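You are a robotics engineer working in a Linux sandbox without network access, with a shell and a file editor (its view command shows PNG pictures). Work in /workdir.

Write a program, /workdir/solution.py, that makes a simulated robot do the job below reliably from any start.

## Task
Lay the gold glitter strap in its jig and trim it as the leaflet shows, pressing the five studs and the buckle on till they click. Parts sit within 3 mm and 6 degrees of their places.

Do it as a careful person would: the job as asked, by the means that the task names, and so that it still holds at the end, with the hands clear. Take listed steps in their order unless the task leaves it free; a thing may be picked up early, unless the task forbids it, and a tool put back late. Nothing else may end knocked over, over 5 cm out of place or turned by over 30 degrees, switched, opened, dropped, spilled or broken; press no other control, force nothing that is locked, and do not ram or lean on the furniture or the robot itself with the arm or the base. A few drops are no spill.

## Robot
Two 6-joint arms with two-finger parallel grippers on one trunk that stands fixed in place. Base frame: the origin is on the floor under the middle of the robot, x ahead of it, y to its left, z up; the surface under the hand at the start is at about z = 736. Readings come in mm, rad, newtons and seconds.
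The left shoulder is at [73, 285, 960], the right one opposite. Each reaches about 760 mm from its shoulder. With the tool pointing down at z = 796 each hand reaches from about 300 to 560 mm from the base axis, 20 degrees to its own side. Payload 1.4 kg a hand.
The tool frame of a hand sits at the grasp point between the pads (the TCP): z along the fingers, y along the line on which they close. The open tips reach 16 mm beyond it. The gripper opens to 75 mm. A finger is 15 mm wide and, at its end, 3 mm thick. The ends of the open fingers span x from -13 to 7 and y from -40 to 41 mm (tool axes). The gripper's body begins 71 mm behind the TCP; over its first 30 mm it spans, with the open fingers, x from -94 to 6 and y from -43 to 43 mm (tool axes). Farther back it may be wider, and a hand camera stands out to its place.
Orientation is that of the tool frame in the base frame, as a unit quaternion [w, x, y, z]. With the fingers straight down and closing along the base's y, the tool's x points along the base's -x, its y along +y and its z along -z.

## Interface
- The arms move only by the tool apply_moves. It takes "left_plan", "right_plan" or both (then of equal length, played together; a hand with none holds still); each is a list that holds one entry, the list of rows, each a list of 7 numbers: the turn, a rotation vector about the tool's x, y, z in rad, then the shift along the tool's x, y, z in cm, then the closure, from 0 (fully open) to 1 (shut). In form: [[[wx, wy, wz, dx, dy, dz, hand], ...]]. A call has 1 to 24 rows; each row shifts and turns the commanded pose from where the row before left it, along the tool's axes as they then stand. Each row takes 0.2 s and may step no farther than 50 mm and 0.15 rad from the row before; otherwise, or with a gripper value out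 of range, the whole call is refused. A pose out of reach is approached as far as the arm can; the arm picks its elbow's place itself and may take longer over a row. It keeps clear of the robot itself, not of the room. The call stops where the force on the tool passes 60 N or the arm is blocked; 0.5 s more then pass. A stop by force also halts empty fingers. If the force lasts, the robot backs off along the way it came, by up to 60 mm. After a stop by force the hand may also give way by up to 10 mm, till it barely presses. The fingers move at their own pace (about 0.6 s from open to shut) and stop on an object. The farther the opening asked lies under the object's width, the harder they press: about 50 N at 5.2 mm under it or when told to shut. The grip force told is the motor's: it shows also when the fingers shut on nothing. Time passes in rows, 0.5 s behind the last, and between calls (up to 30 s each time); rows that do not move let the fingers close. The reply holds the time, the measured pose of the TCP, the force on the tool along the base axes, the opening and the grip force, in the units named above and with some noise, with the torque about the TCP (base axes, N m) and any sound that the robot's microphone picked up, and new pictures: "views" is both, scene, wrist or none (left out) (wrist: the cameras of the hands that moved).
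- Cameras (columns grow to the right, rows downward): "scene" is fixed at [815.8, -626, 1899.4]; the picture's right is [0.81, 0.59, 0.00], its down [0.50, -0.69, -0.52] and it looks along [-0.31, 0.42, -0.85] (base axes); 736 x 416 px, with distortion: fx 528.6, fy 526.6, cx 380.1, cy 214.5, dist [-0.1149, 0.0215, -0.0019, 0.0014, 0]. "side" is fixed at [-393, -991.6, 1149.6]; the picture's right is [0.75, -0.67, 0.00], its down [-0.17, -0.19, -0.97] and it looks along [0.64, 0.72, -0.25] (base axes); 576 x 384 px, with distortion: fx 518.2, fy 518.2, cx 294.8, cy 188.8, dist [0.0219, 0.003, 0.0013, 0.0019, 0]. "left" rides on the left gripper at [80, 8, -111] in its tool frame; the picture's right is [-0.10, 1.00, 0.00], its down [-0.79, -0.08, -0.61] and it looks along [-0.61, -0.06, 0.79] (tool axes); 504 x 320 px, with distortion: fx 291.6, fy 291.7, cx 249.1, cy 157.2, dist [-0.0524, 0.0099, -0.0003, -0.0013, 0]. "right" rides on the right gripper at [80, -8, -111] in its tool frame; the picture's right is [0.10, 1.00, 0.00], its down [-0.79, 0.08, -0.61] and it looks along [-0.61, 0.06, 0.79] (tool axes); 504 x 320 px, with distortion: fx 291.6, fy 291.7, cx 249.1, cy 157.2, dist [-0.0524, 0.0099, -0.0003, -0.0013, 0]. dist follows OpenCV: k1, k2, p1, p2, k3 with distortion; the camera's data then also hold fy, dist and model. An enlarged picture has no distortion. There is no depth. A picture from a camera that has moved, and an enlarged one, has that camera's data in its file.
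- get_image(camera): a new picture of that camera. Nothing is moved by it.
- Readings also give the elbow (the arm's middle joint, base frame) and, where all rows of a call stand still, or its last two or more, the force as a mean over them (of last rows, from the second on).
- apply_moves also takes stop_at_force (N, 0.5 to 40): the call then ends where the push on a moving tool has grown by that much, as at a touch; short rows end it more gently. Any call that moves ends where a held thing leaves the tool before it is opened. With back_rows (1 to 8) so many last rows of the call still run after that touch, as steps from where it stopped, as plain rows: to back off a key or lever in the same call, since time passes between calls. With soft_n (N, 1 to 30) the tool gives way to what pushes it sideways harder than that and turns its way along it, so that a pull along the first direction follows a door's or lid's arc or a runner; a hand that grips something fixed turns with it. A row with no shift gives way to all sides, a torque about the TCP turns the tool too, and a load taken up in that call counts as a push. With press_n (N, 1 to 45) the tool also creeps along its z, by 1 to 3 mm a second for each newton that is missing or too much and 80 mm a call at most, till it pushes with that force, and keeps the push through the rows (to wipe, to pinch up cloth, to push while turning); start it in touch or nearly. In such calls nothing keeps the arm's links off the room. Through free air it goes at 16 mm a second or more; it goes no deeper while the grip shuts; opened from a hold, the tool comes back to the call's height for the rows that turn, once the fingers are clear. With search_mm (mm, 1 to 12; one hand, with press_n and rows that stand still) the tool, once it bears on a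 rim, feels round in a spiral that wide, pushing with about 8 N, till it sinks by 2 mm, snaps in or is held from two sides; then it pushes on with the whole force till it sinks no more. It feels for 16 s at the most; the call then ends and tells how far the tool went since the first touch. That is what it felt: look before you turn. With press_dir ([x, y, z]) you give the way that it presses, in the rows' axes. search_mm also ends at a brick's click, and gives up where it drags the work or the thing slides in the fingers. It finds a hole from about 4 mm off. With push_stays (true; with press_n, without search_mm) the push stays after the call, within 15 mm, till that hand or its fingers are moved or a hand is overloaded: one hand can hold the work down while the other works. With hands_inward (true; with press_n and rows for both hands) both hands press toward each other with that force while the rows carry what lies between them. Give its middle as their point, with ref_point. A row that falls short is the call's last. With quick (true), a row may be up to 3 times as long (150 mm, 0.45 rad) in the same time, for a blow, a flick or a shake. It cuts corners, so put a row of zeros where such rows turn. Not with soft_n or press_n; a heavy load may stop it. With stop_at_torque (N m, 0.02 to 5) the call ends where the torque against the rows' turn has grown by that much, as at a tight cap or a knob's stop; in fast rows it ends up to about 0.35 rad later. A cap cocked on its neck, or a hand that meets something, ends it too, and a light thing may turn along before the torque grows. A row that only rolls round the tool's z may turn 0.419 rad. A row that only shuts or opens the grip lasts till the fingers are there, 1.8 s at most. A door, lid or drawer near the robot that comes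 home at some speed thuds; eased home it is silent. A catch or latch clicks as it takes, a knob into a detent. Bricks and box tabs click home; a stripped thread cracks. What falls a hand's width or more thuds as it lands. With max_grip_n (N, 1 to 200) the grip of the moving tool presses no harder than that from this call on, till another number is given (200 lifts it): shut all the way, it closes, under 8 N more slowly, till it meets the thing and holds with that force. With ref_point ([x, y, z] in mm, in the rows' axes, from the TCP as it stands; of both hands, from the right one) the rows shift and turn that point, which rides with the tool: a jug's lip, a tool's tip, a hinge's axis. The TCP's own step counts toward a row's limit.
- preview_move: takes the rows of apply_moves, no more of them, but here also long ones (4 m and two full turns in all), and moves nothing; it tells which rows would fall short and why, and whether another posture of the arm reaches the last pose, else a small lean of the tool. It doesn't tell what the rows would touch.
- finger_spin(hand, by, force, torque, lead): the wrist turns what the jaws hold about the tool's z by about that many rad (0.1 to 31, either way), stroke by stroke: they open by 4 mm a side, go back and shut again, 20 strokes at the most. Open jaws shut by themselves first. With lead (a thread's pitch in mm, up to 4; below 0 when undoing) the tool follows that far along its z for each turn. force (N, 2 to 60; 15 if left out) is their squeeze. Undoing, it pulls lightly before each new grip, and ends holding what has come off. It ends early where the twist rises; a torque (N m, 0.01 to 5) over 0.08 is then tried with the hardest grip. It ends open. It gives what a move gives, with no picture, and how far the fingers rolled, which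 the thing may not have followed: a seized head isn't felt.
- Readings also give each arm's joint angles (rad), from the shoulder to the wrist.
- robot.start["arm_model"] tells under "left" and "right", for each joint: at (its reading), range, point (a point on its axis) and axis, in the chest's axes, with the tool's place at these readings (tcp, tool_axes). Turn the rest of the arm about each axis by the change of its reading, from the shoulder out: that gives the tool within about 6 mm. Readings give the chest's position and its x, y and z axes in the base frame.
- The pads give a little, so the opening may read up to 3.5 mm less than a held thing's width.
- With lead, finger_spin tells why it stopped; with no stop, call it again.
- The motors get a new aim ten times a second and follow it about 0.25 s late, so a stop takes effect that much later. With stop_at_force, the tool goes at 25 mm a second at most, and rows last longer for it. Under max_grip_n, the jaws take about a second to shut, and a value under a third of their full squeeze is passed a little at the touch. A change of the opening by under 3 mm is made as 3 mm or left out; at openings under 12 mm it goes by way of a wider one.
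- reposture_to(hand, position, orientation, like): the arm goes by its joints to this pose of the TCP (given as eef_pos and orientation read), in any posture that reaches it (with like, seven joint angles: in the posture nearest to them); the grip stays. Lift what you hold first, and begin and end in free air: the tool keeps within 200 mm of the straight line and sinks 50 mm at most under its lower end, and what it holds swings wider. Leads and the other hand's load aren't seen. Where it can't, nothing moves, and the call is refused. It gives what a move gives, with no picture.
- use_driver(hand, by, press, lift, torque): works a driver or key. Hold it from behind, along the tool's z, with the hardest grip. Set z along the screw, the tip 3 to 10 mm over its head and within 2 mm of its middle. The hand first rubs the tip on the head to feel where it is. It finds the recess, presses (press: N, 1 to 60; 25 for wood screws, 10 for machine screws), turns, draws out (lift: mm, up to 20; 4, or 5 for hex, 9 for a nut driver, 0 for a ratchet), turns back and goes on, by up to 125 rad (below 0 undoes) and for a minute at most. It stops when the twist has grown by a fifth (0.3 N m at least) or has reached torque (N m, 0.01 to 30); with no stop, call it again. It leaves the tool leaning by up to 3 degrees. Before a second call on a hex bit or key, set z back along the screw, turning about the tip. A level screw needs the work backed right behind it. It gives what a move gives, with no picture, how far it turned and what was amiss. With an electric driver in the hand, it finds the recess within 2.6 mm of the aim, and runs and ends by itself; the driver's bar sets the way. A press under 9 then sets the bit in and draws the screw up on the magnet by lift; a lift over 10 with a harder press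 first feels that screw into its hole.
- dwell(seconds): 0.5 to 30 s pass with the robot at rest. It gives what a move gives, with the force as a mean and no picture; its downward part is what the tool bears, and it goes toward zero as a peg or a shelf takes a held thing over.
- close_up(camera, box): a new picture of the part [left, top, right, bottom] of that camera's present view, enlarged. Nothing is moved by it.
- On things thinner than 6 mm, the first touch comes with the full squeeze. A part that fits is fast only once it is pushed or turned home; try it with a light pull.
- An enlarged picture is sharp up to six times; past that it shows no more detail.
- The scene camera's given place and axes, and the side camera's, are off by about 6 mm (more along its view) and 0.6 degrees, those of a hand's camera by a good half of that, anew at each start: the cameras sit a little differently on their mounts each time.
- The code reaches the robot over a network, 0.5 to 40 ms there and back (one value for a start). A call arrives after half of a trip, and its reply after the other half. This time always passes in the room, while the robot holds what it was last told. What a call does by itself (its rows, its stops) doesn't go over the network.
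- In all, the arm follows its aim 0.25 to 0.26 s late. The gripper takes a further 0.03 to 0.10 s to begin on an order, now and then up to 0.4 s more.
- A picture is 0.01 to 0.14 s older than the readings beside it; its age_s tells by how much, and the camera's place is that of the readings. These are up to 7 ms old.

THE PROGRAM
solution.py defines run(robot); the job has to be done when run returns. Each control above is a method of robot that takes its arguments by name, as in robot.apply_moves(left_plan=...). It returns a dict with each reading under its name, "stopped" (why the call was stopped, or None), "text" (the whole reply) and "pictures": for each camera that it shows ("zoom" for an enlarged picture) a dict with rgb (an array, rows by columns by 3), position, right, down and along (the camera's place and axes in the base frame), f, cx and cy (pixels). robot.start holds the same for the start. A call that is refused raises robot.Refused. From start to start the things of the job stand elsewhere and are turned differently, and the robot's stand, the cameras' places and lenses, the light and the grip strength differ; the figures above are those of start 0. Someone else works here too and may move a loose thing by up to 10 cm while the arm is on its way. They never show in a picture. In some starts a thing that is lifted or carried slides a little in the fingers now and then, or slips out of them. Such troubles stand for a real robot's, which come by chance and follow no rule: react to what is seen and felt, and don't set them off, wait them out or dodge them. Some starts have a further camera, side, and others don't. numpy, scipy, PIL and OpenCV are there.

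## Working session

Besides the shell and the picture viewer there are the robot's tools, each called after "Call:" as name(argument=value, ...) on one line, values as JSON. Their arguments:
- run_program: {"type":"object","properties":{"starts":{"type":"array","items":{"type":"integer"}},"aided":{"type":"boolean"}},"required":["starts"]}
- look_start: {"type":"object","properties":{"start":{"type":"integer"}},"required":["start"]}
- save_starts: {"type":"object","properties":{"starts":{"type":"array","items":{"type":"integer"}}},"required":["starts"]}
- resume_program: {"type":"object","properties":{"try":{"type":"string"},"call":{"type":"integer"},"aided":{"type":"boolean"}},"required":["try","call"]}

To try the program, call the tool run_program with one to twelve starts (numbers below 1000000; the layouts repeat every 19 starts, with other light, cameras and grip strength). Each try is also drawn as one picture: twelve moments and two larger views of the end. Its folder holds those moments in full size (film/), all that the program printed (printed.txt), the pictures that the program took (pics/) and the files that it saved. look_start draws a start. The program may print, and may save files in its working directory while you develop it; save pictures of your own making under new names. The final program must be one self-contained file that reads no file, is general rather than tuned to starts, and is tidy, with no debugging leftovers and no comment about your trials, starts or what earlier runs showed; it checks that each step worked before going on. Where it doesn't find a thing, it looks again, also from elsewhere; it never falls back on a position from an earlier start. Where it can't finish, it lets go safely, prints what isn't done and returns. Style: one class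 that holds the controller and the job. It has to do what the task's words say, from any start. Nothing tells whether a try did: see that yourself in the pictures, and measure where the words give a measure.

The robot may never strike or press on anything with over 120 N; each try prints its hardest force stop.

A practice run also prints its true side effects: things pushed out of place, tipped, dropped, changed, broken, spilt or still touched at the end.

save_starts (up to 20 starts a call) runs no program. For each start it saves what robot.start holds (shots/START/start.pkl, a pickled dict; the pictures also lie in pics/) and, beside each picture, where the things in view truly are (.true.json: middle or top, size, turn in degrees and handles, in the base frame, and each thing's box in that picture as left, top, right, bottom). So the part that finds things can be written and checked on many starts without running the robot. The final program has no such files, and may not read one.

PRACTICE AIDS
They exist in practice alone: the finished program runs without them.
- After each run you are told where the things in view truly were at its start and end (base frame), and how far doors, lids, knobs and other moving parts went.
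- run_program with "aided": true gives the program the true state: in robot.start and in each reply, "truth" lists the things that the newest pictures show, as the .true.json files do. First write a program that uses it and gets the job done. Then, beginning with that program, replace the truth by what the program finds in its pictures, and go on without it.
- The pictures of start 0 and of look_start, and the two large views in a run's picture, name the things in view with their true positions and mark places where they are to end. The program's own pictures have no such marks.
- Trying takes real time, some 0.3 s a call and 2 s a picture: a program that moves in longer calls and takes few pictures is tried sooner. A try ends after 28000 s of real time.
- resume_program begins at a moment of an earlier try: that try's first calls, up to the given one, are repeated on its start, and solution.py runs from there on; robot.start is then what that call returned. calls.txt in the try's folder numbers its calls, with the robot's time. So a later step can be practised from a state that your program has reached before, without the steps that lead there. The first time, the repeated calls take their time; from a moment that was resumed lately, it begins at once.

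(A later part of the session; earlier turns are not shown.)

```bash
cd /workdir && cat src/g_job.py
```

```text
# ---------------------------------------------------------------- the controller and the job

class StrapTrimmer:
    """Calibrates each arm on the jig, then fetches and sets the parts by sight and feel.

    Once the jig is found, all poses are in its frame. A step that fails raises RuntimeError.
    """

    def __init__(self, robot):
        self.robot, self.reading = robot, robot.start
        self.scale = 1.0
        self.parts = make_parts()
        self.strap = self.parts[0]
        self.jig = Record(kind=Record(shape=jig_shape(), radius=135), frame=np.eye(4), lost=False, seated=False)
        self.leaflet, self.rest, self.ruled_out, self.ill_poses = [], [], [], []
        self.scene_base = pose(-TABLE * UP)
        self.arms = [self.make_arm("left", 1), self.make_arm("right", -1)]

    def make_arm(self, name, side):
        model = self.robot.start["arm_model"][name]
        tool = pose(model["tcp"] + 960 * UP, Rotation.from_matrix(np.transpose(model["tool_axes"])).as_rotvec())
        mount = inv(tool) @ camera_of(self.robot.start["pictures"][name])
        return Record(name=name, side=side, aim=joints_at(side, tool), gap=OPEN, told_mount=mount, mount=mount,
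                      base=self.scene_base, offsets=np.zeros(6), tips=None, sightings=[], parked=False,
                      load=None, gripped=None, held=None)

    # ------------------------------------------------------------ where the hands are

    def joints(self, arm):
        w, x, y, z = self.reading[arm.name + "_orientation"]
        return joints_at(arm.side, pose(self.reading[arm.name + "_eef_pos"],
                                        Rotation.from_quat((x, y, z, w)).as_rotvec()))

    def hand(self, arm, joints=None):
        """The true pose of the tool, now or at these readings of the joints."""
        return arm.base @ tool_at(arm.side, (self.joints(arm) if joints is None else joints) + arm.offsets)

    def solve(self, arm, tools):
        return joints_at(arm.side, inv(arm.base) @ tools) - arm.offsets

    def gap(self, arm):
        return self.reading[arm.name + "_finger_gap"]

    def force(self, arm):
        return self.reading[arm.name + "_ft_force"][2]

    # ------------------------------------------------------------ keeping clear

    def clouds(self, thing, frame=None):
        if frame is None:
            frame = self.seat(thing) if thing.seated and thing is not self.strap else thing.frame
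        return [] if thing.lost else [apply(frame, self.scale * cloud) for cloud in thing.kind.shape.clouds]

    def obstacles(self, but=None):
        clouds = [apply(self.scene_base, block(*sides)) for sides in BODY] + self.clouds(self.jig) + self.rest
        if self.leaflet:
            clouds.append((np.vstack(self.leaflet)[:, None] + block(*[(-8, 8)] * 3)[:8]).reshape(-1, 3))
        others = [part for part in self.parts if part is not but and not (part.seated and but is self.strap)]
        return clouds + [cloud for part in others for cloud in self.clouds(part)]

    def room(self, tools, balls, obstacles, enough):
        centres = balls[0] @ tools[:, :3, :3].transpose(0, 2, 1) + tools[:, None, :3, 3]
        return clearance(obstacles, centres, balls[1], enough)

    def stretch(self, arm, tools):
        """How near the arm comes to its limits at each pose: 0 if far, infinite if beyond."""
        joints = self.solve(arm, tools)
        left = np.minimum(joints - JOINT_LOW, JOINT_HIGH - joints) - JOINT_SPARE
        return np.where(left.min(-1) < 0, np.inf, 3 * (np.maximum(0, 1 - left / JOINT_EASE) ** 2).sum(-1))

    def strain(self, arm, tools, gap=None, but=None):
        """How ill the hand would come down to each of these poses; with a gap, counting what is in its way."""
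        cost = ((np.arccos(np.clip(-tools[:, 2, 2], -1, 1)) - 0.25 * tools[:, 2, 0]) / 0.45) ** 2
        cost += np.maximum(self.stretch(arm, tools), self.stretch(arm, raised(tools, LIFT)))
        for ill in self.ill_poses:
            cost += 1.5 * np.exp(-(((tools - ill) / (0.7, 0.7, 0.7, 70)) ** 2).sum((1, 2)))
        able = np.isfinite(cost)
        if gap is not None and able.any():
            balls = hand_balls(gap)
            tips = apply(tools[able][0], balls[0])[:, 2].min()
            obstacles = [cloud for cloud in self.obstacles(but) if cloud[:, 2].max() > tips - 0.5]
            room = np.min([self.room(raised(tools[able], lift), balls, obstacles, 5) for lift in (0, 8, 25)], 0)
            cost[able] += ((5 - room) / 3) ** 2 + np.minimum(room + 1, 0) ** 2
        pressing = able & (np.abs(tools[:, :2, 3]) < (130, 30)).all(1)
        if but and but.clicks and pressing.any():
            joints = self.solve(arm, tools[pressing])
            cost[pressing] += 5 * np.maximum(effort(arm.side, joints, self.push(arm, joints, -52 * UP)) - 0.9, 0) ** 2
        return cost

    # ------------------------------------------------------------ moving

    def send(self, arm, path):
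        """Lead the aim of an arm's joints along a path."""
        rows = []
        for goal in np.clip(path, JOINT_LOW, JOINT_HIGH):
            change = np.abs(goal - arm.aim)
            count = int(max(change.sum() / 0.14, change[:4].sum() / 0.07)) + 1
            for joints in np.linspace(arm.aim, goal, count + 1)[1:]:
                step = twist_between(np.eye(4), inv(tool_at(arm.side, arm.aim)) @ tool_at(arm.side, joints))
                rows.append(np.r_[step[3:], step[:3] / 10, 1 - arm.gap / OPEN].round(7).tolist())
                arm.aim = joints
        for first in range(0, len(rows), 24):
            self.reading = self.listen(self.robot.apply_moves(**{arm.name + "_plan": [rows[first:first + 24]]}))
            stopped = self.reading["stopped"]
            if stopped or "short by" in self.reading["text"]:
                self.renew_aim(arm)
                raise RuntimeError(stopped or "the arm can't follow its path")

    def renew_aim(self, arm):
        """Set an arm's aim to where the arm is: after a stop or a short row, it is no longer known."""
        arm.aim = self.joints(arm)
        place, turn, angles = (self.reading[arm.name + key] for key in ("_eef_pos", "_orientation", "_joint angles"))
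        with suppress(self.robot.Refused):
            self.reading = self.listen(self.robot.reposture_to(hand=arm.name, position=place, orientation=turn,
                                                               like=angles))

    def listen(self, reply):
        """Note the snap of a part that goes home, and the pop of one that comes off."""
        for sound in re.findall("snap|pop", str(reply.get("heard"))):
            nearest = min((part for part in self.parts if part.clicks), key=lambda part: min(
                norm(apply(self.hand(arm), BETWEEN_TIPS)[:2] - self.seat(part)[:2, 3]) for arm in self.arms))
            nearest.clicked = sound == "snap"
        return reply

    def set_gap(self, arm, gap):
        arm.gap = min(gap, OPEN)
        self.send(arm, [arm.aim] * 3)

    def lower(self, arm, depth):
        """Lower the hand along a straight line, with the lead that its aim has now."""
        start, lead = self.hand(arm), arm.aim - self.joints(arm)
        self.send(arm, [self.solve(arm, raised(start, -step)) + lead
                        for step in np.linspace(0, depth, int(depth / 4) + 2)[1:]])

    def lift(self, arm):
        start = self.hand(arm)
        self.send(arm, [self.joints(arm)] + [self.solve(arm, raised(start, height)) + LIFT_LEAD
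                                             for height in (0, 3, 6, 9, 13, 18, 25, 35, LIFT)])

    def settle(self, arm, goal, within):
        """Correct the aim until the soft joints have brought the hand to a pose.

        Each try comes from above, so that the friction stays alike, and asks a little less.
        """
        wind_up = self.solve(arm, raised(goal, 6)) - self.solve(arm, goal)
        for attempt, slack in enumerate((0, 0, 0, 0.1, 0.2, 0.4, 0.6, 0.9, 1.2, 1.6, 2, 3, 4)):
            hand, near = self.hand(arm), within + slack
            miss = twist_between(hand, goal)
            miss[3:] *= norm(miss[3:]) > 0.01 + 0.005 * near
            if norm(miss[:2]) < near and abs(miss[2]) < near and not miss[3:].any():
                return
            aim = arm.aim + (0.7 if attempt else 1) * (self.solve(arm, nudged(hand, miss)) - self.joints(arm))
            if attempt and np.abs(arm.aim - self.joints(arm)).max() > 0.07:
                break
            self.send(arm, [aim + wind_up, aim])
        raise RuntimeError("something keeps the hand from its place")

    def travel(self, arm, goal, margin=20):
        """Go to a pose above the work, drawing the arm in and up as far as things in the way ask."""
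        self.park(but=arm)
        arm.parked = False
        balls = hand_balls(arm.gap)
        if arm.load:
            points = apply(arm.held, self.scale * arm.load.kind.shape.points[::23])
            balls = np.r_[balls[0], points], np.r_[balls[1], np.zeros(len(points))]
        ends, ways = np.array([self.joints(arm), self.solve(arm, goal)]), []
        for tucked, share in product(TUCKED, (0, 0.15, 0.3, 0.5, 0.75, 1)):
            corners = np.insert(ends, 1, ends + share * (tucked - ends) * (0, 1, 1, 1, 1, 0), axis=0)
            tools = self.hand(arm, np.vstack(list(map(np.linspace, corners, corners[1:], (5, 20, 5)))))
            room = self.room(tools, balls, self.obstacles(arm.load), margin)
            ways.append((room.min() - 4 * share, corners))
            if room.min() > min(room[0], room[-1]) - 3:
                break
        self.send(arm, max(ways, key=lambda way: way[0])[1][1:])
        self.settle(arm, goal, 5)

    def park(self, but=None):
        for arm in self.arms:
            if arm is not but and not arm.parked:
                self.travel(arm, arm.base @ park_pose(arm.side), 30)
                arm.parked = True

    def push(self, arm, joints, force, point=BETWEEN_TIPS):
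        """The aim with which a point of the tool bears on something with a force, at these joint angles."""
        work = [self.hand(arm, joints + step)[..., :3, :] @ (*point, 1) @ force for step in 1e-4 * np.eye(7, 6)]
        return joints + (np.array(work[:6]) - work[6]).T * 1e4 / JOINT_STIFFNESS

    def bear_down(self, arm, force):
        """Slowly make the fingertips press on what they touch or hold with just this force."""
        self.send(arm, np.linspace(arm.aim, self.push(arm, self.joints(arm), -force * UP), 5)[1:])

    def wrist_step(self, arm, shift, yaw):
        """The turn of the wrist's joints alone that shifts the load sideways and turns it about the vertical."""
        joints, load = self.joints(arm), self.hand(arm) @ arm.held
        effects = np.array([twist_between(load, self.hand(arm, joints + 1e-4 * step) @ arm.held) * 1e4
                            for step in np.eye(6)[3:]])
        return np.r_[0, 0, 0, np.linalg.solve(effects[:, (0, 1, 5)].T, (*shift[:2], yaw))]

    # ------------------------------------------------------------ looking

    def zoom(self, name, camera, points):
        """A picture of a camera, enlarged so that it just holds these points."""
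        lens = self.robot.start["pictures"][name]
        size = np.array(lens["rgb"].shape[1::-1])
        seen = apply(inv(camera), points)
        flat = np.clip(seen[:, :2] / np.maximum(seen[:, 2:], 1), -1.1, 1.1)
        flat *= 1 + lens["dist"][0] * (flat ** 2).sum(1, keepdims=True)
        pixels = np.clip(flat * lens["f"] + (lens["cx"], lens["cy"]), 0, size)
        half = size * np.clip((np.ptp(pixels, axis=0) / size).max(), 1 / 6, 1) / 2
        middle = np.clip((pixels.min(0) + pixels.max(0)) / 2, half, size - half)
        box = np.r_[middle - half, middle + half].round().astype(int).tolist()
        return self.listen(self.robot.close_up(camera=name, box=box))["pictures"]["zoom"]

    def snap(self, arm, place, radius):
        """A hand camera's view of what lies round a place, with the fingers masked."""
        camera = self.hand(arm) @ arm.mount
        picture = self.zoom(arm.name, camera, place + circle(radius, 0) * (1, 0.8, 1) @ camera[:3, :3].T)
        joints = joints_at(arm.side, camera_of(picture) @ inv(arm.told_mount))
        tool = self.hand(arm, joints)
        view = make_view(picture, tool @ arm.mount)
        view.joints, view.tool = joints, tool
        fingers = finger_clouds(self.gap(arm)) + [block((-94, 6), (-75, 75), (-85, -66))]
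        cover(view, [apply(tool, cloud) for cloud in fingers], 0.8 if arm.tips else 5)
        return view

    def snap_along(self, arm, frame, reach):
        """Two views that together hold the jig or the strap."""
        return [self.snap(arm, apply(frame, (self.scale * x, 0, 10)), 55 + reach) for x in (-65, 65)]

    def overview(self):
        """The scene camera's whole view, and enlarged views of its parts that may show the table."""
        size = np.array(self.robot.start["pictures"]["scene"]["rgb"].shape[1::-1])
        table = apply(self.scene_base, list(product(range(190, 760, 20), range(-560, 560, 20), [TABLE])))
        views = []
        for corner, span in [((0, 0), 1)] + [(corner, 0.35) for corner in product((0, 0.325, 0.65), repeat=2)]:
            box = np.r_[size * corner, size * corner + size * span].round().astype(int)
            if views and not ((project(views[0], table) > box[:2]) & (project(views[0], table) < box[2:])).all(1).any():
                continue
            picture = self.robot.close_up(camera="scene", box=box.tolist())["pictures"]["zoom"]
            views.append(make_view(picture, self.scene_base @ camera_of(picture)))
        return views

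    # ------------------------------------------------------------ finding the work

    def first_views(self):
        """Views to seek the jig in: those of the scene camera, then one of each hand held high over the table."""
        for arm in self.arms:
            self.send(arm, [joints_at(arm.side, park_pose(arm.side))])
            arm.parked = True
        yield self.overview()
        for arm in self.arms:
            self.travel(arm, arm.base @ hand_pose((400, arm.side * 60, 930), -0.5 * arm.side, 0.6))
            yield [self.snap(arm, (440, 0, 0), 900)]

    def find_jig(self):
        """Find the jig and make its frame the frame of the work."""
        for views in self.first_views():
            for fit in sorted(spot_jig(plan_view(views, (150, -450), (750, 500), 1.5)), key=lambda fit: -fit.quality):
                if fit.quality > 1.45 * GOOD_FIT:
                    eye = views[0].camera[:3, 3]
                    self.scale = eye[2] / (eye[2] - fit.frame[2, 3])
                    to_jig = inv(pose(eye + self.scale * (fit.frame[:3, 3] - eye), heading(fit.frame) * UP))
                    self.scene_base = self.arms[0].base = self.arms[1].base = to_jig @ self.scene_base
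                    self.first = Record(base=self.scene_base, scale=self.scale, eye=apply(to_jig, eye))
                    return
        raise RuntimeError("the jig is nowhere to be seen")

    def survey(self):
        """Note what stands and lies round the jig."""
        self.park()
        views = self.overview()
        plan = plan_view(views, (-750, -220), (750, 750), 2.5)
        self.leaflet, self.rest = spot_leaflet(plan), spot_rest(plan)
        self.note_parts(views)

    def spot(self, plan, kind, thorough=False):
        """The likely poses of loose parts of one kind in a plan, best first; if thorough, also on the jig."""
        plan = Record(**{**vars(plan), "cover": plan.cover.copy()})
        cover(plan, self.leaflet[:1], 3)
        if kind is self.strap.kind:
            fits = spot_strap(plan, kind, self.scale)
        else:
            known = [part for part in self.parts[1:] if part.seated] + [self.jig, self.strap] * (not thorough)
            cover(plan, self.rest * (not thorough) + [cloud for thing in known for cloud in self.clouds(thing)], 1)
            fits = spot_small(plan, kind, self.scale, (0, 10, BED + STRAP_TOP) if thorough else (0,))
        frames = []
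        for fit in sorted(fits, key=lambda fit: -fit.quality):
            if fit.quality > 0.18 and all(norm(fit.frame[:3, 3] - frame[:3, 3]) > kind.radius for frame in frames):
                frames.append(fit.frame)
        return frames

    def note_parts(self, views):
        """Note where the loose parts show in the scene camera's views."""
        plan, spotted = plan_view(views, *TABLE_TOP, PLAN_PIXEL), {}
        for part in self.parts:
            if not part.seated and all(arm.load is not part for arm in self.arms):
                if id(part.kind) not in spotted:
                    wrong = [place for kind, place in self.ruled_out if kind is part.kind]
                    spotted[id(part.kind)] = iter([frame for frame in self.spot(plan, part.kind)
                                                   if all(norm(frame[:3, 3] - place) > 12 for place in wrong)])
                for part.frame in islice(spotted[id(part.kind)], 1):
                    part.lost = False

    def look_round(self, arm, part, place, thorough=False):
        """Look for a part round a place with a hand's camera; whether it is there."""
        plan = plan_view([self.snap(arm, place, 400)], place[:2] - 140, place[:2] + 140, PLAN_PIXEL)
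        for frame in sorted(self.spot(plan, part.kind, thorough)[:3], key=lambda frame: norm(frame[:3, 3] - place)):
            if self.sight(arm, part, frame, 10):
                return True
        return False

    def viewpoints(self, arm, place, sways, distances):
        """The free poses from which a hand's camera sees a place."""
        tools = np.array([hand_pose(place, yaw * DEG, tilt * DEG) @ pose(turn=(sway * DEG, 0, 0)) @ pose((40, 0, -away))
                          for yaw, tilt, sway, away in product(range(0, 360, 15), (-15, 0, 15, 30), sways, distances)])
        tools = tools[self.stretch(arm, tools) < 2]
        return tools[self.room(tools, hand_balls(OPEN), self.obstacles(), 50) > 45] if len(tools) else tools

    def find(self, part):
        """Search for a missing part: by the scene camera, then all over the table by the hands' cameras."""
        self.park()
        self.note_parts(self.overview())
        for arm in self.arms[::-1]:
            for x, y in product(range(-350, 351, 140)[::arm.side], (-130, 0, 130)):
                if not part.lost:
                    return
                place = np.array([x, y, 0.0])
                tools = self.viewpoints(arm, place, (0,), (110, 180))
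                if len(tools) and arm.side * apply(inv(arm.base), place)[1] > -60:
                    arm.gap = OPEN
                    self.travel(arm, tools[(self.strain(arm, tools) + self.solve(arm, tools)[:, 5] ** 2).argmin()], 45)
                    self.look_round(arm, part, place, True)
        if part.lost:
            self.ruled_out.clear()
            raise RuntimeError(f"the {part.name} is nowhere to be seen")

    # ------------------------------------------------------------ calibrating

    def calibrate(self, arm):
        """Learn the errors of an arm's joints and of its camera's mount from views of the jig."""
        tools = self.viewpoints(arm, (0, 0, 15), (-20, 0, 20), (110, 180))
        joints = self.solve(arm, tools) * (2, 1, 1, 1, 1, 0.5)
        novelty = 9 - np.abs(joints[:, 4:]).sum(1) - np.abs(tools[:, 2, 0]) + tools[:, 2, 3] / 200
        self.set_gap(arm, OPEN)
        for _ in range(14):
            choice = np.where(self.stretch(arm, tools) < 2.5, novelty, -1).argmax()
            novelty = np.minimum(novelty, norm(joints - joints[choice], axis=1))
            with suppress(RuntimeError):  # any pose that the hand has got to will do
                self.travel(arm, tools[choice], 45)
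            if not arm.tips:
                self.sight_fingertips(arm)
            self.sight_jig(arm)
            if len(arm.sightings) >= 8 and arm.tips:
                return
        if len(arm.sightings) < 3:
            raise RuntimeError(f"the {arm.name} hand's camera doesn't see the jig")

    def sight_fingertips(self, arm):
        views = [make_view(self.zoom(arm.name, arm.mount, [(FINGER_FRONT, side * OPEN / 2, 8)]), arm.told_mount)
                 for side in (-1, 1)]
        for view in views:
            cover(view, [block((-90, 9), (-60, 60), (-60, -5))], 0)
        shape = make_shape([[cloud] for cloud in finger_clouds(OPEN, (FINGER[0], (-25, -37, 10)))], spacing=0.3)
        guesses = [pose(depth * arm.told_mount[:3, 2]) for depth in (0, -3, 3, -6, 6, -9, 9)]
        fit = locate(views, shape, guesses, 1, 10, (5, 5, 5, 0.004, 0.004, 0.004), 0.4, 7)
        if fit.quality > 0.5:
            arm.tips = Record(seen=apply(inv(arm.told_mount) @ fit.frame, BETWEEN_TIPS))
            self.fit_arms()

    def sight_jig(self, arm):
        reach = 35 if len(arm.sightings) < 3 else 12
        views = self.snap_along(arm, np.eye(4), reach)
        tilts = [(0, 0), (3, 0), (-3, 0), (0, 3), (0, -3)]
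        guesses = [pose(z * UP, np.array([*tilt, yaw]) * DEG)
                   for z, yaw, tilt in product((0, -10, 10, -20, 20), (0, -3, 3, -6, 6), tilts)]
        spread = (20, 20, 20, 0.1, 0.1, 0.1)
        fit = max((locate(pair, self.jig.kind.shape, guesses[:reach * 4], self.scale, reach, spread, 1.5, 4)
                   for pair in (views, views[::-1])), key=lambda fit: fit.quality)
        for grain in (1.5, 0.8):
            fit = refine(views, self.jig.kind.shape, fit.frame, self.scale, fit.frame, spread, grain)
        if fit.quality > 0.4 and np.trace(fit.doubt) < 2:
            seen = inv(views[0].camera) @ fit.frame
            seen[:3, 3] /= self.scale
            doubt = fit.doubt + np.diag(np.square((0.7, 0.7, 0.4, 0.003, 0.003, 0.003)))
            arm.sightings.append(Record(joints=views[0].joints, seen=seen, weight=inv(np.linalg.cholesky(doubt))))
            self.fit_arms()

    def fit_arms(self):
        """Fit the work's scale and each arm's base, camera mount and joint offsets to all sightings."""
        spread = np.r_[15, 15, 12, [3.5] * 3, [0.006] * 3, [0.04] * 6]
        arms = [arm for arm in self.arms if arm.tips or arm.sightings]

        def misses(values):
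            self.scale, found = self.first.scale * (1 + 0.02 * values[0]), []
            for arm, errors in zip(arms, values[1:].reshape(-1, 15) * spread):
                arm.base = pose(errors[:3]) @ self.first.base
                arm.mount, arm.offsets = nudged(arm.told_mount, errors[3:9]), errors[9:]
                if arm.tips:
                    found.append((apply(arm.mount, arm.tips.seen) - BETWEEN_TIPS) / 0.3)
                for sighting in arm.sightings:
                    seen = sighting.seen.copy()
                    seen[:3, 3] *= self.scale
                    jig = self.hand(arm, sighting.joints) @ arm.mount @ seen
                    found.append(sighting.weight @ twist_between(np.eye(4), jig))
            return np.concatenate([values, *found])

        misses(least_squares(misses, np.zeros(1 + 15 * len(arms)), loss="soft_l1", f_scale=2, max_nfev=25).x)
        self.scene_base = pose(self.first.eye * (self.scale / self.first.scale - 1)) @ self.first.base
```

```bash
cd /workdir && cat src/h_job.py
```

```text
    # ------------------------------------------------------------ measuring parts

    def views_of(self, arm, part, frame, reach):
        if part is self.strap:
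            return self.snap_along(arm, frame, reach)
        return [self.snap(arm, apply(frame, 5 * UP), self.scale * part.kind.radius + reach + 3)]

    def shape_of(self, part, but=None):
        """The shape that a part shows: what is fast on the strap belongs to it, what is loose only hides."""
        fast, loose = [], []
        for trim in self.parts[part.step + 1:]:
            place = trim.place - part.place * (part is not self.strap)
            if part is self.strap and trim.clicked and trim.seated and trim is not but:
                fast.append((trim.kind.shape, place))
            elif trim.seated and (part is self.strap or not place[:2].any()):
                loose.append(lathe(product([trim.kind.radius + 2], (0.2, trim.kind.height))) + place)
        return joined(part.kind.shape, fast, loose)

    def sight(self, arm, part, frame, reach):
        """Measure a part that should lie within reach of a pose; whether it is there."""
        kind, shape, views = part.kind, self.shape_of(part), self.views_of(arm, part, frame, reach)
        if part is self.strap:
            turns = [np.array(turn) * reach / 600 for turn in product((0, -4, 4), (0, -1, 1), (0, -1, 1, -2, 2))]
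            depths, spread = (0, -reach / 2, reach / 2), (reach, reach, reach / 2, 0.1, 0.05, 0.1)
        else:
            turns = [yaw * UP for yaw in ((0,) if kind.round else (0, -0.12, 0.12, -0.25, 0.25, -0.4, 0.4))]
            depths, spread = (0,), (reach, reach, 3, 0.01, 0.01, 0.001 if kind.round else 0.2)
        ray = unit(frame[:3, 3] - views[0].camera[:3, 3])
        guesses = [pose(depth * ray) @ frame @ pose(turn=turn) for depth in depths for turn in turns]
        fit = locate(views, shape, guesses, self.scale, reach, spread, 0.7 + kind.radius / 150, 5)
        fit = refine(views, shape, fit.frame, self.scale, frame, spread, 0.4 + kind.radius / 300)
        if fit.quality > GOOD_FIT:
            part.frame, part.lost = fit.frame, False
        return fit.quality > GOOD_FIT

    def sight_load(self, arm):
        """Measure how a hand holds its load, which may have slid or tipped between the fingers."""
        part, kind = arm.load, arm.load.kind
        views = self.views_of(arm, part, self.hand(arm) @ arm.held, 5)
        tool, grain = views[0].tool, 0.3 + kind.radius / 300
        part.frame = tool @ arm.held
        shape = self.shape_of(part)
        spread = (1.5, 1.5, 1.5, 0.015, 0.015, 0.001 if kind.round else 0.1)
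        yaws = (0,) if kind.round else np.array((0, -1, 1, -2, 2, -3, 3)) * 2 / (kind.radius + 5)
        pivot = pose(apply(arm.held, self.scale * kind.grip_at + 3 * UP))
        fits = []
        for tips, reach in (((0,), 4), (np.arange(-4, 5) * 2 / (kind.radius + 10), 10)):
            guesses = [tool @ pivot @ pose(turn=(0, tip, 0)) @ inv(pivot) @ arm.gripped @ pose(turn=yaw * UP)
                       for tip in tips for yaw in yaws]
            prior = locate(views, shape, guesses, self.scale, reach, spread, 1.8 * grain, reach // 2).frame
            fits.append(refine(views, shape, prior, self.scale, prior if fits else guesses[0], spread, grain))
        slid = fits[1].quality > 1.15 * fits[0].quality
        if fits[int(slid)].quality < GOOD_FIT:
            raise RuntimeError(f"the {part.name} isn't seen in the hand")
        arm.held = inv(tool) @ fits[int(slid)].frame
        if slid:
            arm.gripped = arm.held

    def sight_seat(self, arm, part, again=False):
        """Measure what a part is set on: the jig, or the strap round its post; again, from the same place."""
        if part is self.strap:
            support, prior, shape = self.jig, np.eye(4), self.jig.kind.shape
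            views = self.snap_along(arm, prior, 10)
        else:
            support, prior, shape = self.strap, pose(self.scale * self.strap.place), self.shape_of(self.strap, part)
            views = [self.snap(arm, apply(support.frame, self.scale * part.place * (1, 1, 0)), 65)]
        for view in views:
            cover(view, self.clouds(part, view.tool @ arm.held if arm.load else self.seat(part)), 1.5)
        prior, spread = support.frame if again else prior, (5, 5, 0.6 if again else 4, 0.01, 0.01, 0.015)
        fit = locate(views, shape, [support.frame, prior], self.scale, 7, spread, 1.0)
        fit = refine(views, shape, fit.frame, self.scale, prior, spread, 0.6)
        if fit.quality < GOOD_FIT:
            raise RuntimeError(f"the seat of the {part.name} isn't seen")
        support.frame = fit.frame

    def seat(self, part):
        support = self.jig if part is self.strap else self.strap
        return support.frame @ pose(self.scale * part.place, part.yaw * UP)

    def off_seat(self, part, frame):
        """How far a pose of a part is shifted and turned from its seat."""
        seat, period = self.seat(part), 2 * np.pi / part.kind.symmetry
        yaw = (heading(inv(seat) @ frame) + period / 2) % period - period / 2
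        return frame[:3, 3] - seat[:3, 3], 0.0 if part.kind.round else yaw

    # ------------------------------------------------------------ planning

    def grips(self, part):
        """The ways to hold a part. The strap is held by its tall post, or by the stud on that."""
        if part is self.strap:
            stacked = sum(trim.seated for trim in self.parts[1:3]) + self.parts[3].clicked
            part.kind.grip_at[2], width = ((10, 5), (14, 5), (22, 5), (22.3, 15))[stacked]
            part.kind.widths = dict.fromkeys(part.kind.widths, width)
        return grips_on(part.kind, self.scale)

    def grip_costs(self, arm, part, frame, opening):
        """The strain of each way to hold a part at a pose, with the fingers opened by so much."""
        grips = self.grips(part)
        costs = np.zeros(grips.tools.shape[:2])
        for width in set(grips.widths):
            tools = frame @ grips.tools[grips.widths == width]
            costs[grips.widths == width] = self.strain(arm, tools.reshape(-1, 4, 4), width + opening, part).reshape(
                tools.shape[:2])
        return costs + grips.costs[:, None]

    def free_spots(self, part):
        """Poses on the bare table where a part can wait for another grip."""
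        ends, yaws = (np.linspace(-105, 105, 8), range(0, 360, 30)) if part is self.strap else ([0], [0])
        spots = np.array(level_poses(product(range(-280, 281, 40), range(-140, 101, 30), [0]), yaws))
        centres = spots[:, None, :3, 3] + spots[:, None, :3, 0] * np.c_[ends] + 20 * UP
        room = clearance(self.obstacles(part), centres, min(part.kind.radius, 20), 25, floor=False)
        room = np.minimum(room, centres[..., 1].min(1) - TABLE_TOP[0][1] - 30)
        return spots[room >= min(25, np.sort(room)[-12])]

    def plan(self, part):
        """The easiest way to take a part to its seat, or to a spot from where that is easier."""
        grips, spots = self.grips(part), self.free_spots(part)
        tools = spots[:, None, None] @ grips.tools[:, ::part.kind.symmetry // 12 or 1]
        at_seat = [2 * self.grip_costs(arm, part, self.seat(part), 11).min(1) for arm in self.arms]
        at_spots = [self.strain(arm, tools.reshape(-1, 4, 4)).reshape(tools.shape[:3]).min(2) for arm in self.arms]
        onward = np.hstack([spot + seat for spot, seat in zip(at_spots, at_seat)]).min(1)
        onward += 2.3 * 3 ** part.halts + norm(spots[:, :2, 3], axis=1) / 500
        moves = []
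        for arm, seat, spot in zip(self.arms, at_seat, at_spots):
            here = self.grip_costs(arm, part, part.frame, 12)
            costs = here.min(1) + np.vstack([seat, 0.3 * spot + onward[:, None]])
            stop, way = np.unravel_index(costs.argmin(), costs.shape)
            moves.append(Record(cost=costs.min(), arm=arm, tool=grips.tools[way, here[way].argmin()],
                                width=grips.widths[way], halt=spots[stop - 1] if stop else None))
        move = min(moves, key=lambda move: move.cost)
        if np.isinf(move.cost):
            part.lost = True
            raise RuntimeError(f"the {part.name} is out of reach")
        return move

    def plan_in_place(self, part, frame):
        """The easiest grip on a part at a pose, if it may be with the arm that is at work."""
        grips = self.grips(part)
        costs = np.array([self.grip_costs(arm, part, frame, 10) + 1.5 * arm.parked for arm in self.arms])
        side, way, turn = np.unravel_index(costs.argmin(), costs.shape)
        return Record(arm=self.arms[side], tool=grips.tools[way, turn], width=grips.widths[way])

    def easiest(self, arm, frames):
        """The strain of the easiest way to bring the load to any of these poses, and the load's pose for it."""
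        frames = (frames[:, None] @ like_turns(arm.load.kind)).reshape(-1, 4, 4)
        costs = self.strain(arm, frames @ inv(arm.held), self.gap(arm) + 12, arm.load)
        return costs.min(), frames[costs.argmin()]

    # ------------------------------------------------------------ handling parts

    def fetch(self, part):
        """Go to a loose part and lift it; if it lies otherwise than thought, only note how it lies."""
        move, planned = self.plan(part), part.frame
        arm = move.arm
        arm.gap = OPEN
        self.travel(arm, raised(planned @ move.tool, LIFT))
        if not (self.sight(arm, part, planned, 25) if part is self.strap else
                any(self.look_round(arm, part, planned[:3, 3], thorough) for thorough in (False, True))):
            self.ruled_out.append((part.kind, planned[:3, 3]))
            part.lost = True
            return
        frames = part.frame @ like_turns(part.kind)
        part.frame = frames[np.abs(frames - planned).sum((1, 2)).argmin()]
        if norm(twist_between(planned, part.frame) * (1, 1, 1, 60, 60, 60)) < 18:
            self.grasp(move, part)
            part.halt = move.halt
            self.lift(arm)

    def grasp(self, move, part):
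        arm = move.arm
        arm.gap = min(move.width + 14, OPEN)
        for height, within, reach in ((28 if part is self.strap else 18, 2, 8), (4, 1.5, 4)):
            self.settle(arm, raised(part.frame @ move.tool, height), within)
            if not self.sight(arm, part, part.frame, reach):
                raise RuntimeError(f"the {part.name} isn't under the fingers")
            self.settle(arm, raised(part.frame @ move.tool, height), 2.5)
        self.settle(arm, part.frame @ move.tool, 1.2)
        self.set_gap(arm, 0)
        if not max(2.0, move.width - 5) < self.gap(arm) < move.width + 2:
            raise RuntimeError(f"the fingers missed the {part.name}")
        held = inv(self.hand(arm)) @ part.frame
        arm.load = part
        arm.gripped = arm.held = pose((0, -apply(held, self.scale * part.kind.grip_at)[1], 0)) @ held

    def release(self, arm):
        """Open the fingers as far as their neighbours allow, and lift the hand."""
        part, hand, arm.load = arm.load, self.hand(arm), None
        if part:
            part.frame = hand @ arm.held
        gaps = self.gap(arm) + np.array([8, 11, 15, 20])
        self.set_gap(arm, min(gaps, key=lambda gap: self.strain(arm, raised(hand, 3)[None], gap, part)[0] - gap / 6))
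        self.lift(arm)

    def set_down(self, arm, spots):
        """Leave the load on the table."""
        cost, frame = self.easiest(arm, spots)
        if np.isinf(cost):
            raise RuntimeError(f"there is no place to leave the {arm.load.name}")
        self.travel(arm, raised(frame @ inv(arm.held), LIFT))
        self.settle(arm, raised(frame @ inv(arm.held), 7), 2.5)
        self.lower(arm, 13)
        arm.load.halts += 1
        self.release(arm)

    def deliver(self, arm, part):
        """Bring the load to its halt or, if this grip allows it, into its seat."""
        self.sight_load(arm)
        halt, part.halt = part.halt, None
        if halt is not None:
            return self.set_down(arm, halt[None])
        cost, frame = self.easiest(arm, self.seat(part)[None])
        if cost > 8 * 2 ** part.halts:
            return self.set_down(arm, self.free_spots(part))
        self.travel(arm, raised(frame @ inv(arm.held), LIFT))
        self.engage(arm, part, inv(self.seat(part)) @ frame)
        part.seated, self.strap.checked = True, False
        if part.clicks:
            self.press(arm, part, arm.held[:3, 3])
        else:
            self.bed_in(arm, part)
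        self.release(arm)

    def engage(self, arm, part, turn):
        """Dab the load lightly on its seat, correcting by what the camera sees, until it sinks in."""
        top = self.scale * part.slide
        for height, within in ((top + 10, 2.5), (top + 4, 1.5)):
            self.settle(arm, raised(self.seat(part) @ turn @ inv(arm.held), height), within)
            self.sight_load(arm)
            self.sight_seat(arm, part)
        touch = raised(self.seat(part) @ turn, top)
        self.settle(arm, raised(touch @ inv(arm.held), 3), 1.2)
        lead = arm.aim - self.joints(arm)
        path = [self.solve(arm, raised(touch @ inv(arm.held), height)) + lead for height in (13, 13, 7, 3, 0, -3)]
        forces = [-3 * UP, *circle(1, -3, count=6), -3 * UP]
        path = np.array(path + [self.push(arm, path[-1], force, arm.held[:3, 3]) for force in forces])
        aims = [np.zeros(3)] * 4 + [*circle(1.2, 0, count=4), *circle(2.2, 0, count=6)]
        for attempt, aim in enumerate(aims):
            self.send(arm, path if attempt else path[3:])
            self.sight_seat(arm, part, again=True)
            hand = self.hand(arm)
            shift, yaw = self.off_seat(part, hand @ arm.held)
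            if part.clicked or norm(shift[:2]) + abs(yaw) * part.span < 2.5 and shift[2] < top - 2.3:
                return
            ray = (hand @ arm.held - hand @ arm.mount)[:3, 3]
            shift = shift + ray * np.clip(top - shift[2], -2, 2) / ray[2]
            path += self.wrist_step(arm, 0.7 * (aim - shift), -0.7 * yaw)
        raise RuntimeError(f"the {part.name} doesn't go into its seat")

    def bed_in(self, arm, part):
        """Push the strap or a ring gently down into its seat, and turn it straight."""
        self.lower(arm, max(0, self.off_seat(part, self.hand(arm) @ arm.held)[0][2]) + 3)
        for _ in range(5):
            self.sight_load(arm)
            self.sight_seat(arm, part)
            yaw = self.off_seat(part, self.hand(arm) @ arm.held)[1]
            if abs(yaw) < 1.5 * DEG:
                break
            self.send(arm, [arm.aim + self.wrist_step(arm, (0, 0), -yaw)])
        self.bear_down(arm, 2.5)

    def press(self, arm, part, point):
        """Bear down on a part, as straight as the arm can and ever harder, till it clicks; then ease off."""
        joints = self.joints(arm)
        way = min(np.vstack([circle(slant, -1) for slant in (0, 0.06, 0.12, 0.18, 0.24)]),
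                  key=lambda way: max(1.05, effort(arm.side, joints, self.push(arm, joints, 52 * way, point))))
        for force in (12, 22, 31, 38, 44, 49, 54, 57):
            if part.clicked or self.force(arm) > 48:
                break
            aim, now = self.push(arm, joints, force * way, point), self.joints(arm)
            self.send(arm, np.linspace(arm.aim, now + (aim - now) / max(1, effort(arm.side, now, aim)), 3)[1:])
        self.bear_down(arm, 0.4 * self.force(arm))
        self.bear_down(arm, 5)

    def press_on_top(self, part):
        """Press a part that stands on its posts home with the tips of the nearly shut fingers."""
        height = self.scale * (part.kind.height - part.kind.grip_at[2]) + 2.5
        move = self.plan_in_place(part, raised(self.seat(part), height))
        arm = move.arm
        arm.gap = 2
        self.travel(arm, raised(self.seat(part) @ move.tool, LIFT))
        for lift, within in ((14, 2.5), (5, 1.5)):
            self.settle(arm, raised(self.seat(part) @ move.tool, height + lift), within)
            self.sight_seat(arm, part)
        self.settle(arm, raised(self.seat(part) @ move.tool, height + 3), 1.2)
        self.lower(arm, 7)
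        self.press(arm, part, apply(inv(self.hand(arm)) @ self.seat(part), height * UP))
        if not part.clicked:
            raise RuntimeError(f"the {part.name} doesn't click")
        self.lift(arm)

    def overlook(self):
        """Bring a hand to where its camera sees the whole jig from one side; that arm."""
        ways = np.array(list(product(range(50, 131, 10), (-15, 0, 15, 30)))) * DEG
        tools = np.array([hand_pose((0, 0, BED), yaw, tilt) @ pose(-85 * UP) for yaw, tilt in ways])
        costs = np.array([self.strain(arm, tools, OPEN) + 5 * np.cos(ways[:, 0]) ** 2 + 3 * arm.parked
                          for arm in self.arms])
        side, way = np.unravel_index(costs.argmin(), costs.shape)
        arm = self.arms[side]
        if norm(twist_between(self.hand(arm), tools[way]) * (1, 1, 1, 40, 40, 40)) > 20:
            arm.gap = OPEN
            self.travel(arm, tools[way])
        return arm

    def inspect(self, part):
        """Look whether a part sits as it should; if it doesn't, see to it."""
        arm = self.overlook()
        self.sight_seat(arm, part)
        part.lost = not any(self.sight(arm, part, self.seat(part), reach) for reach in (8, 15))
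        shift, yaw = self.off_seat(part, part.frame)
        if part is self.strap:
            part.seated = abs(shift[0]) < 3.5 and abs(shift[1]) + abs(yaw) * part.span < 2.8 and shift[2] < 4
        else:
            part.seated = norm(shift[:2]) < 4 and shift[2] < 6
        if part.lost or not part.seated:
            part.seated = part.clicked = False
        elif part.clicks and not part.clicked:
            self.strap.checked = False
            self.press_on_top(part)
        elif not part.clicks and abs(yaw) > 4 * DEG:
            self.strap.checked = False
            move = self.plan_in_place(part, part.frame)
            self.travel(move.arm, raised(part.frame @ move.tool, LIFT))
            self.grasp(move, part)
            self.bed_in(move.arm, part)
            self.release(move.arm)
        else:
            part.checked, part.turns = True, 0

    # ------------------------------------------------------------ the job

    def advance(self, part):
        """Do the next thing that a part needs."""
        arm = next((arm for arm in self.arms if arm.load), None)
        if arm and arm.load is not part:
            self.set_down(arm, self.free_spots(arm.load))
        elif arm:
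            self.deliver(arm, part)
        elif part.seated:
            self.inspect(part)
        elif part.lost:
            self.find(part)
        else:
            self.fetch(part)

    def back_off(self):
        """After a trouble: stop pushing, feel whether the load is still there, and draw the hand up."""
        for arm in self.arms:
            if not arm.parked:
                self.ill_poses.append(self.hand(arm))
                self.send(arm, [self.joints(arm)] * 4)
                if arm.load and self.gap(arm) < 2:
                    arm.load.lost, arm.load = not arm.load.seated, None
                if arm.gap == 0 and (not arm.load or arm.load.seated):
                    self.release(arm)
                elif self.hand(arm)[2, 3] < 2 * LIFT:
                    self.lift(arm)
                self.renew_aim(arm)

    def complete(self):
        """Work on the first part that isn't known to sit right, until there is none."""
        troubled = False
        while part := next((part for part in self.parts if not part.checked), None):
            part.turns += 1
            if part.troubles > 7 or part.turns > 60:
                raise RuntimeError(f"the {part.name} can't be set")
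            try:
                if troubled:
                    self.back_off()
                troubled = False
                self.advance(part)
            except RuntimeError as trouble:
                print(f"Trouble with the {part.name}: {trouble}")
                part.troubles += 1
                troubled, self.strap.checked = True, False

    def withdraw(self):
        """Leave what is held on the table and take the hands away."""
        for _ in range(4):
            with suppress(RuntimeError, self.robot.Refused):
                self.back_off()
                for arm in self.arms:
                    if arm.load:
                        self.set_down(arm, self.free_spots(arm.load))
                return self.park()

    def work(self):
        try:
            self.find_jig()
            self.survey()
            for arm in self.arms[::-1]:
                self.calibrate(arm)
            self.complete()
            for part in self.parts:
                part.checked = False  # a last look at everything, now that nothing more is done beside it
            self.complete()
            print("Done: the strap lies in its jig with all its trims on.")
        except (RuntimeError, self.robot.Refused) as trouble:
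            print(f"Stopped: {trouble}. Not done:", ", ".join(part.name for part in self.parts if not part.checked))
        finally:
            self.withdraw()


def run(robot):
    StrapTrimmer(robot).work()
```

```bash
cd /workdir && cat dev/hooks.py dev/wrap.py dev/mk.sh dev/ed.py dev/replay.py dev/smoke.py dev/state.py
```

```text
TR=[]; FITS=[]; _refine=refine; CUR=Record(job=None,recent=[])
def say(*a):
    j=CUR.job; TR.append(f'{len(j.robot.log)} '+' '.join(' '.join(f'{x:.2f}' if isinstance(x,float) else str(x) for x in a).split()))
    if not getattr(CUR,'replay',0): open('trace.txt','a').write(TR[-1]+'\n')
def refine(views,shape,frame,scale,prior,spread,grain):
    f=_refine(views,shape,frame,scale,prior,spread,grain); CUR.last=Record(views=views,shape=shape,fit=f,scale=scale,prior=prior,spread=spread,grain=grain); CUR.recent=CUR.recent[-12:]+[CUR.last]; return f
def keep(tag,l=None):
    l=l or CUR.last; l.tag=f'{len(CUR.job.robot.log)} {tag} {l.fit.quality:.2f}'
    if getattr(CUR,'replay',0) and (CUR.replay==1 or len(CUR.job.robot.log) in CUR.replay): l.views=[Record(**{**vars(v),'cover':v.cover.copy()}) for v in l.views]; FITS.append(l)
    return l
def tw(a,b): return twist_between(a,b)*[1,1,1,57.3,57.3,57.3]
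class Dev(StrapTrimmer):
    def __init__(s,r): CUR.job=s; s.verbose=False; s.t0=_t.time(); s.brief=[]; s.pecking=0; super().__init__(r)
    def finish(s): print(' '.join(s.brief),'| real',round(_t.time()-s.t0),'cpu',round(_t.process_time()))
    def fitline(s,tag,l=None,*x):
        l=keep(tag,l); say(' ',tag,'q',float(l.fit.quality),tw(l.prior,l.fit.frame).round(1),'sd',round(float(np.sqrt(np.diag(l.fit.doubt))[:3].max()),1),*x)
    def sight_jig(s,arm): super().sight_jig(arm); s.jq=getattr(s,'jq',[])+[f'{len(s.robot.log)}:{keep("jig").fit.quality:.2f}']
    def survey(s): super().survey(); say('JIG',float(s.scale),'missing',[p.name for p in s.parts if p.lost])
    def calibrate(s,arm):
        super().calibrate(arm); say('CAL',arm.name,'scale',f'{s.scale:.4f}','off',(arm.offsets/DEG).round(1),'mount',tw(arm.told_mount,arm.mount).round(1),*s.jq); s.jq=[]
    def sight(s,arm,part,*a): o=super().sight(arm,part,*a); s.fitline('see'); return o
    def sight_load(s,arm,*a):
        g=arm.gripped
        try: return super().sight_load(arm,*a)
        finally:
            L=[l for l in CUR.recent if l.grain==CUR.last.grain][-2:]; k=int(g is not arm.gripped)
            s.fitline('load',L[k],'alt',float(L[1-k].fit.quality),*(['SLID',tw(g,arm.gripped).round(1)] if k else []))
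            if k: s.brief.append('slid')
    def sight_seat(s,arm,part,**k):
        try: return super().sight_seat(arm,part,**k)
        finally:
            if arm.load: sh,yaw=s.off_seat(part,s.hand(arm)@arm.held); s.fitline('seat',None,'OFF',sh.round(1),round(yaw/DEG,1),s.true_rel(part),'F',s.reading[arm.name+'_ft_force'][2]); s.pecking+=1
            else: s.fitline('seat',None,s.true_rel(part))
    def plan(s,part):
        m=super().plan(part); say('PLAN',part.name,m.arm.name,float(m.cost),'tilt',round(np.arcsin(-m.tool[2,0])/DEG),'at',part.frame[:3,3].round(),'halt',None if m.halt is None else m.halt[:2,3],'t',s.reading['time_s']); s.brief.append(f'[{part.step}{m.arm.name[0]}'); return m
    def find(s,part): say('FIND',part.name); s.brief.append('FIND'); super().find(part)
    def settle(s,arm,goal,within,*a):
        n=len(s.robot.log); super().settle(arm,goal,within,*a)
        if within<1.3 or len(s.robot.log)-n>7: say('  settle',len(s.robot.log)-n,tw(goal,s.hand(arm)).round(1))
    def set_gap(s,arm,gap):
        super().set_gap(arm,gap)
        if not gap: say('  gap',s.gap(arm),s.reading[arm.name+'_grasp_force'])
    def listen(s,r):
        if r.get('heard') or r.get('stopped'): say('HEARD',r.get('heard'),r.get('stopped')); s.brief.append(str(r.get('heard') or 'STOP'))
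        return super().listen(r)
    def send(s,arm,path):
        super().send(arm,path)
        if s.verbose: say('    ',tw(s.verbose[0],s.hand(arm)).round(1),s.reading[arm.name+'_ft_force'],s.gap(arm))
    def true_rel(s,part):
        T=s.robot.truth
        if not T or part is s.strap: return ''
        st=[t for t in T if 'glitter' in t['name']]
        if not st: return ''
        F=pose(st[0]['centre'],st[0]['yaw']*DEG*UP)@pose((0,0,-13.75*s.scale))
        R=[(apply(inv(F),np.array(t['centre'])-t['size'][2]/2*UP)-s.scale*part.place,t['tilt']) for t in T if part.name.split()[-2:][0] in t['name'] or part.name.split()[0] in t['name']]
        if not R: return ''
        r=min(R,key=lambda r:norm(r[0])); return f'true {r[0].round(1)} {r[1]}'
    def engage(s,arm,part,turn):
        s.pecking=-2; H=s.hand(arm); say('ENGAGE q',s.joints(arm).round(2),'yaw',round(np.arctan2(-H[1,0],-H[0,0])/DEG))
        try: return super().engage(arm,part,turn)
        finally: s.brief.append(f'p{s.pecking}')
    def press(s,arm,part,point):
        s.verbose=[s.hand(arm)]; n=len(s.robot.log); say('PRESS','grip' if arm.load else 'top')
        try: return super().press(arm,part,point)
        finally: s.verbose=False; s.brief.append(('F' if arm.load else 'TOP')+str(round(max(o[arm.name+'_ft_force'][2] for _,_,o in s.robot.log[n:]))) if not getattr(CUR,'replay',0) else '')
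    def inspect(s,part):
        say('INSPECT',part.name); super().inspect(part); o=part.checked
        sh,yaw=s.off_seat(part,part.frame); say('  ->',part.step,o,sh.round(1),round(yaw/DEG,1))
        if not o: s.brief.append(f'BAD{part.step}')
        return o
    def back_off(s): say('BACKOFF'); s.brief.append('BACK'); super().back_off()
_print=print
def print(*a,**k):
    if CUR.job and str(a[0]).startswith(('Trouble','Stopped')): say(*a)
    _print(*a,**k)

# ======== dev wrapper
import pickle,time as _t,traceback
np.set_printoptions(precision=2,suppress=True,linewidth=200)
class Tap:
    def __init__(s,r): s.r=r; s.start=r.start; s.Refused=r.Refused; s.log=[]; s.truth=r.start.get('truth')
    def __getattr__(s,n):
        def f(**kw):
            o=getattr(s.r,n)(**kw); s.truth=o.get('truth') or s.truth
            e=dict(o); e['pictures']={k:{a:b for a,b in p.items() if a!='rgb'} for k,p in (o.get('pictures') or {}).items()}
            s.log.append((n,kw,e)); return o
        return f
exec(open('/workdir/dev/hooks.py').read())
def run(robot):
    open('hooks.py','w').write(open('/workdir/dev/hooks'+'.py').read())
    tap=Tap(robot); resumed=robot.start.get('time_s',1)>0
    if resumed:
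        exp=open('/workdir/dev/exp.py').read(); open('exp.py','w').write(exp)
        q=open('/workdir/dev/queue.txt').read().split(); open('/workdir/dev/queue.txt','w').write(' '.join(q[1:] or q)); print(q[0])
        tap.start,state=pickle.load(open(f'/workdir/dev/states/{q[0]}.pkl','rb'))
    job=Dev(tap)
    try:
        if resumed: vars(job).update(state); exec(exp,globals()); experiment(job)
        elif __import__('os').path.exists('/workdir/dev/fresh'): exec(open('/workdir/dev/exp.py').read(),globals()); experiment(job)
        else: job.work()
    except Exception: print(traceback.format_exc()[-400:])
    finally:
        pickle.dump((tap.start,tap.log),open('log.pkl','wb')); job.finish()
cd /workdir; cat src/*.py dev/wrap.py > solution.py; python3 -c "import ast;ast.parse(open('solution.py').read())"; mkdir -p bak; cat src/*.py > bak/$(date +%d%H%M).py
import glob
def sub(old,new,count=1):
    hits=[f for f in sorted(glob.glob('/workdir/src/*.py')) if old in open(f).read()]
    assert hits,('MISSING',old[:70])
    n=sum(open(f).read().count(old) for f in hits); assert count is None or n==count,('COUNT',n,old[:70])
    for f in hits: s=open(f).read(); open(f,'w').write(s.replace(old,new))
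def method(name,new,indent='    '):
    import re
    for f in sorted(glob.glob('/workdir/src/*.py')):
        s=open(f).read(); m=re.search(rf'^{indent}def {name}\(.*\n(?:(?:{indent} .*)?\n)*',s,re.M)
        if m:
            body=m[0]; tail=body[len(body.rstrip('\n')):]
            open(f,'w').write(s[:m.start()]+(new.strip('\n')+tail if new else '')+s[m.end():]); return
    raise KeyError(name)
def func(name,new): method(name,new,'')
import sys,glob,pickle,os
from util import *
from PIL import Image
class End(BaseException): pass
class Replay:
    class Refused(Exception): pass
    def __init__(s,d,stop=10**9):
        s.start,s.L=pickle.load(open(d+'/log.pkl','rb')); s.log=[]; s.stop=stop; s.truth=s.start.get('truth')
        s.P=iter(sorted(glob.glob(d+'/pics/*_zoom.png'),key=lambda p:int(os.path.basename(p).split('_')[0])))
    def __getattr__(s,n):
        def f(**kw):
            if len(s.log)>=min(len(s.L),s.stop): raise End
            m,k,o=s.L[len(s.log)]; s.log.append(1)
            if m!=n: print('diverged at',len(s.log)); raise End
            s.truth=o.get('truth') or s.truth
            if 'zoom' in o['pictures']: o={**o,'pictures':{'zoom':{**o['pictures']['zoom'],'rgb':np.array(Image.open(next(s.P)).convert('RGB'))}}}
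            return o
        return f
def rundir(a): return sorted(glob.glob(f'/workdir/runs/*{a}' if '_' in a else f'/workdir/runs/*_start{a}'))[-1]
def replay(d,stop=10**9,want=1):
    G={}; src=open(d+'/solution.py').read()
    if os.path.exists(d+'/hooks.py'): src=src.replace('/workdir/dev/hooks.py',d+'/hooks.py')
    exec(src,G); G['CUR'].replay=want; job=G['Dev'](Replay(d,stop))
    try: job.work()
    except (End,RuntimeError): pass
    return G,job
def overlay(G,l,frame=None):
    out=[]
    for v in l.views:
        im=v.rgb.copy(); im[v.cover>0]=im[v.cover>0]*.6+(0,0,50)
        e=G['outline'](v,l.shape,l.fit.frame if frame is None else frame,l.scale,2000)
        for p in e.pixels.round().astype(int): im[p[1]:p[1]+2,p[0]:p[0]+2]=(255,0,255)
        out.append(im if im.shape[1]<600 else cv2.resize(im,(504,320),interpolation=cv2.INTER_AREA))
    return out
if __name__=='__main__':
    N=list(map(int,sys.argv[2:])); G,job=replay(rundir(sys.argv[1]),max(N),N); ims=[];lab=[]
    for l in G['FITS']:
        if int(l.tag.split()[0]) in N:
            for im in overlay(G,l): ims.append(im); lab.append(l.tag)
    sheet(ims,3,labels=lab)
# run the CURRENT solution.py against a recorded log till it diverges (catches plain coding errors)
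from replay import *
import traceback
d=rundir(sys.argv[1]); G={}; exec(compile(open('/workdir/solution.py').read(),'/workdir/solution.py','exec'),G); G['CUR'].replay=[-1]
class Loose(Replay):
    def __getattr__(s,n):
        g=Replay.__getattr__(s,n)
        def f(**kw):
            key=(n,kw.get('camera') or [k for k in kw if 'plan' in k or k=='hand'][0])
            if len(s.log)>=len(s.L): raise End
            m,k,_=s.L[len(s.log)]
            if key[1]=='scene' and k.get('camera')!='scene': return C[key+tuple(kw['box'])]
            if m!=n and key in C: return C[key]
            C[key]=C[key+tuple(kw.get('box',()))]=g(**kw); return C[key]
        return f
C={}; job=G['Dev'](Loose(d,int(sys.argv[2])))
try: job.work()
except End: pass
print(len(job.robot.log),*job.brief)
# python3 dev/state.py RUN n1 n2.. : dump job state after call n (next call should be a picture) -> dev/states/RUN_time.pkl
from replay import *
d=rundir(sys.argv[1]); N=list(map(int,sys.argv[2:])); os.makedirs('/workdir/dev/states',exist_ok=True)
G={}; src=open(d+'/solution.py').read().replace('/workdir/dev/hooks.py',d+'/hooks.py'); exec(src,G)
class R(Replay):
    def __getattr__(s,n):
        g=Replay.__getattr__(s,n)
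        def f(**kw):
            if len(s.log) in N:
                t=s.L[len(s.log)-1][2].get('time_s'); print(len(s.log),t,'next',n)
                pickle.dump((s.start,{k:v for k,v in vars(job).items() if k!='robot'}),open(f'/workdir/dev/states/{os.path.basename(d)}_{len(s.log)}.pkl','wb'))
            return g(**kw)
        return f
job=G['Dev'](R(d,max(N)+1))
try: job.work()
except End: pass
```

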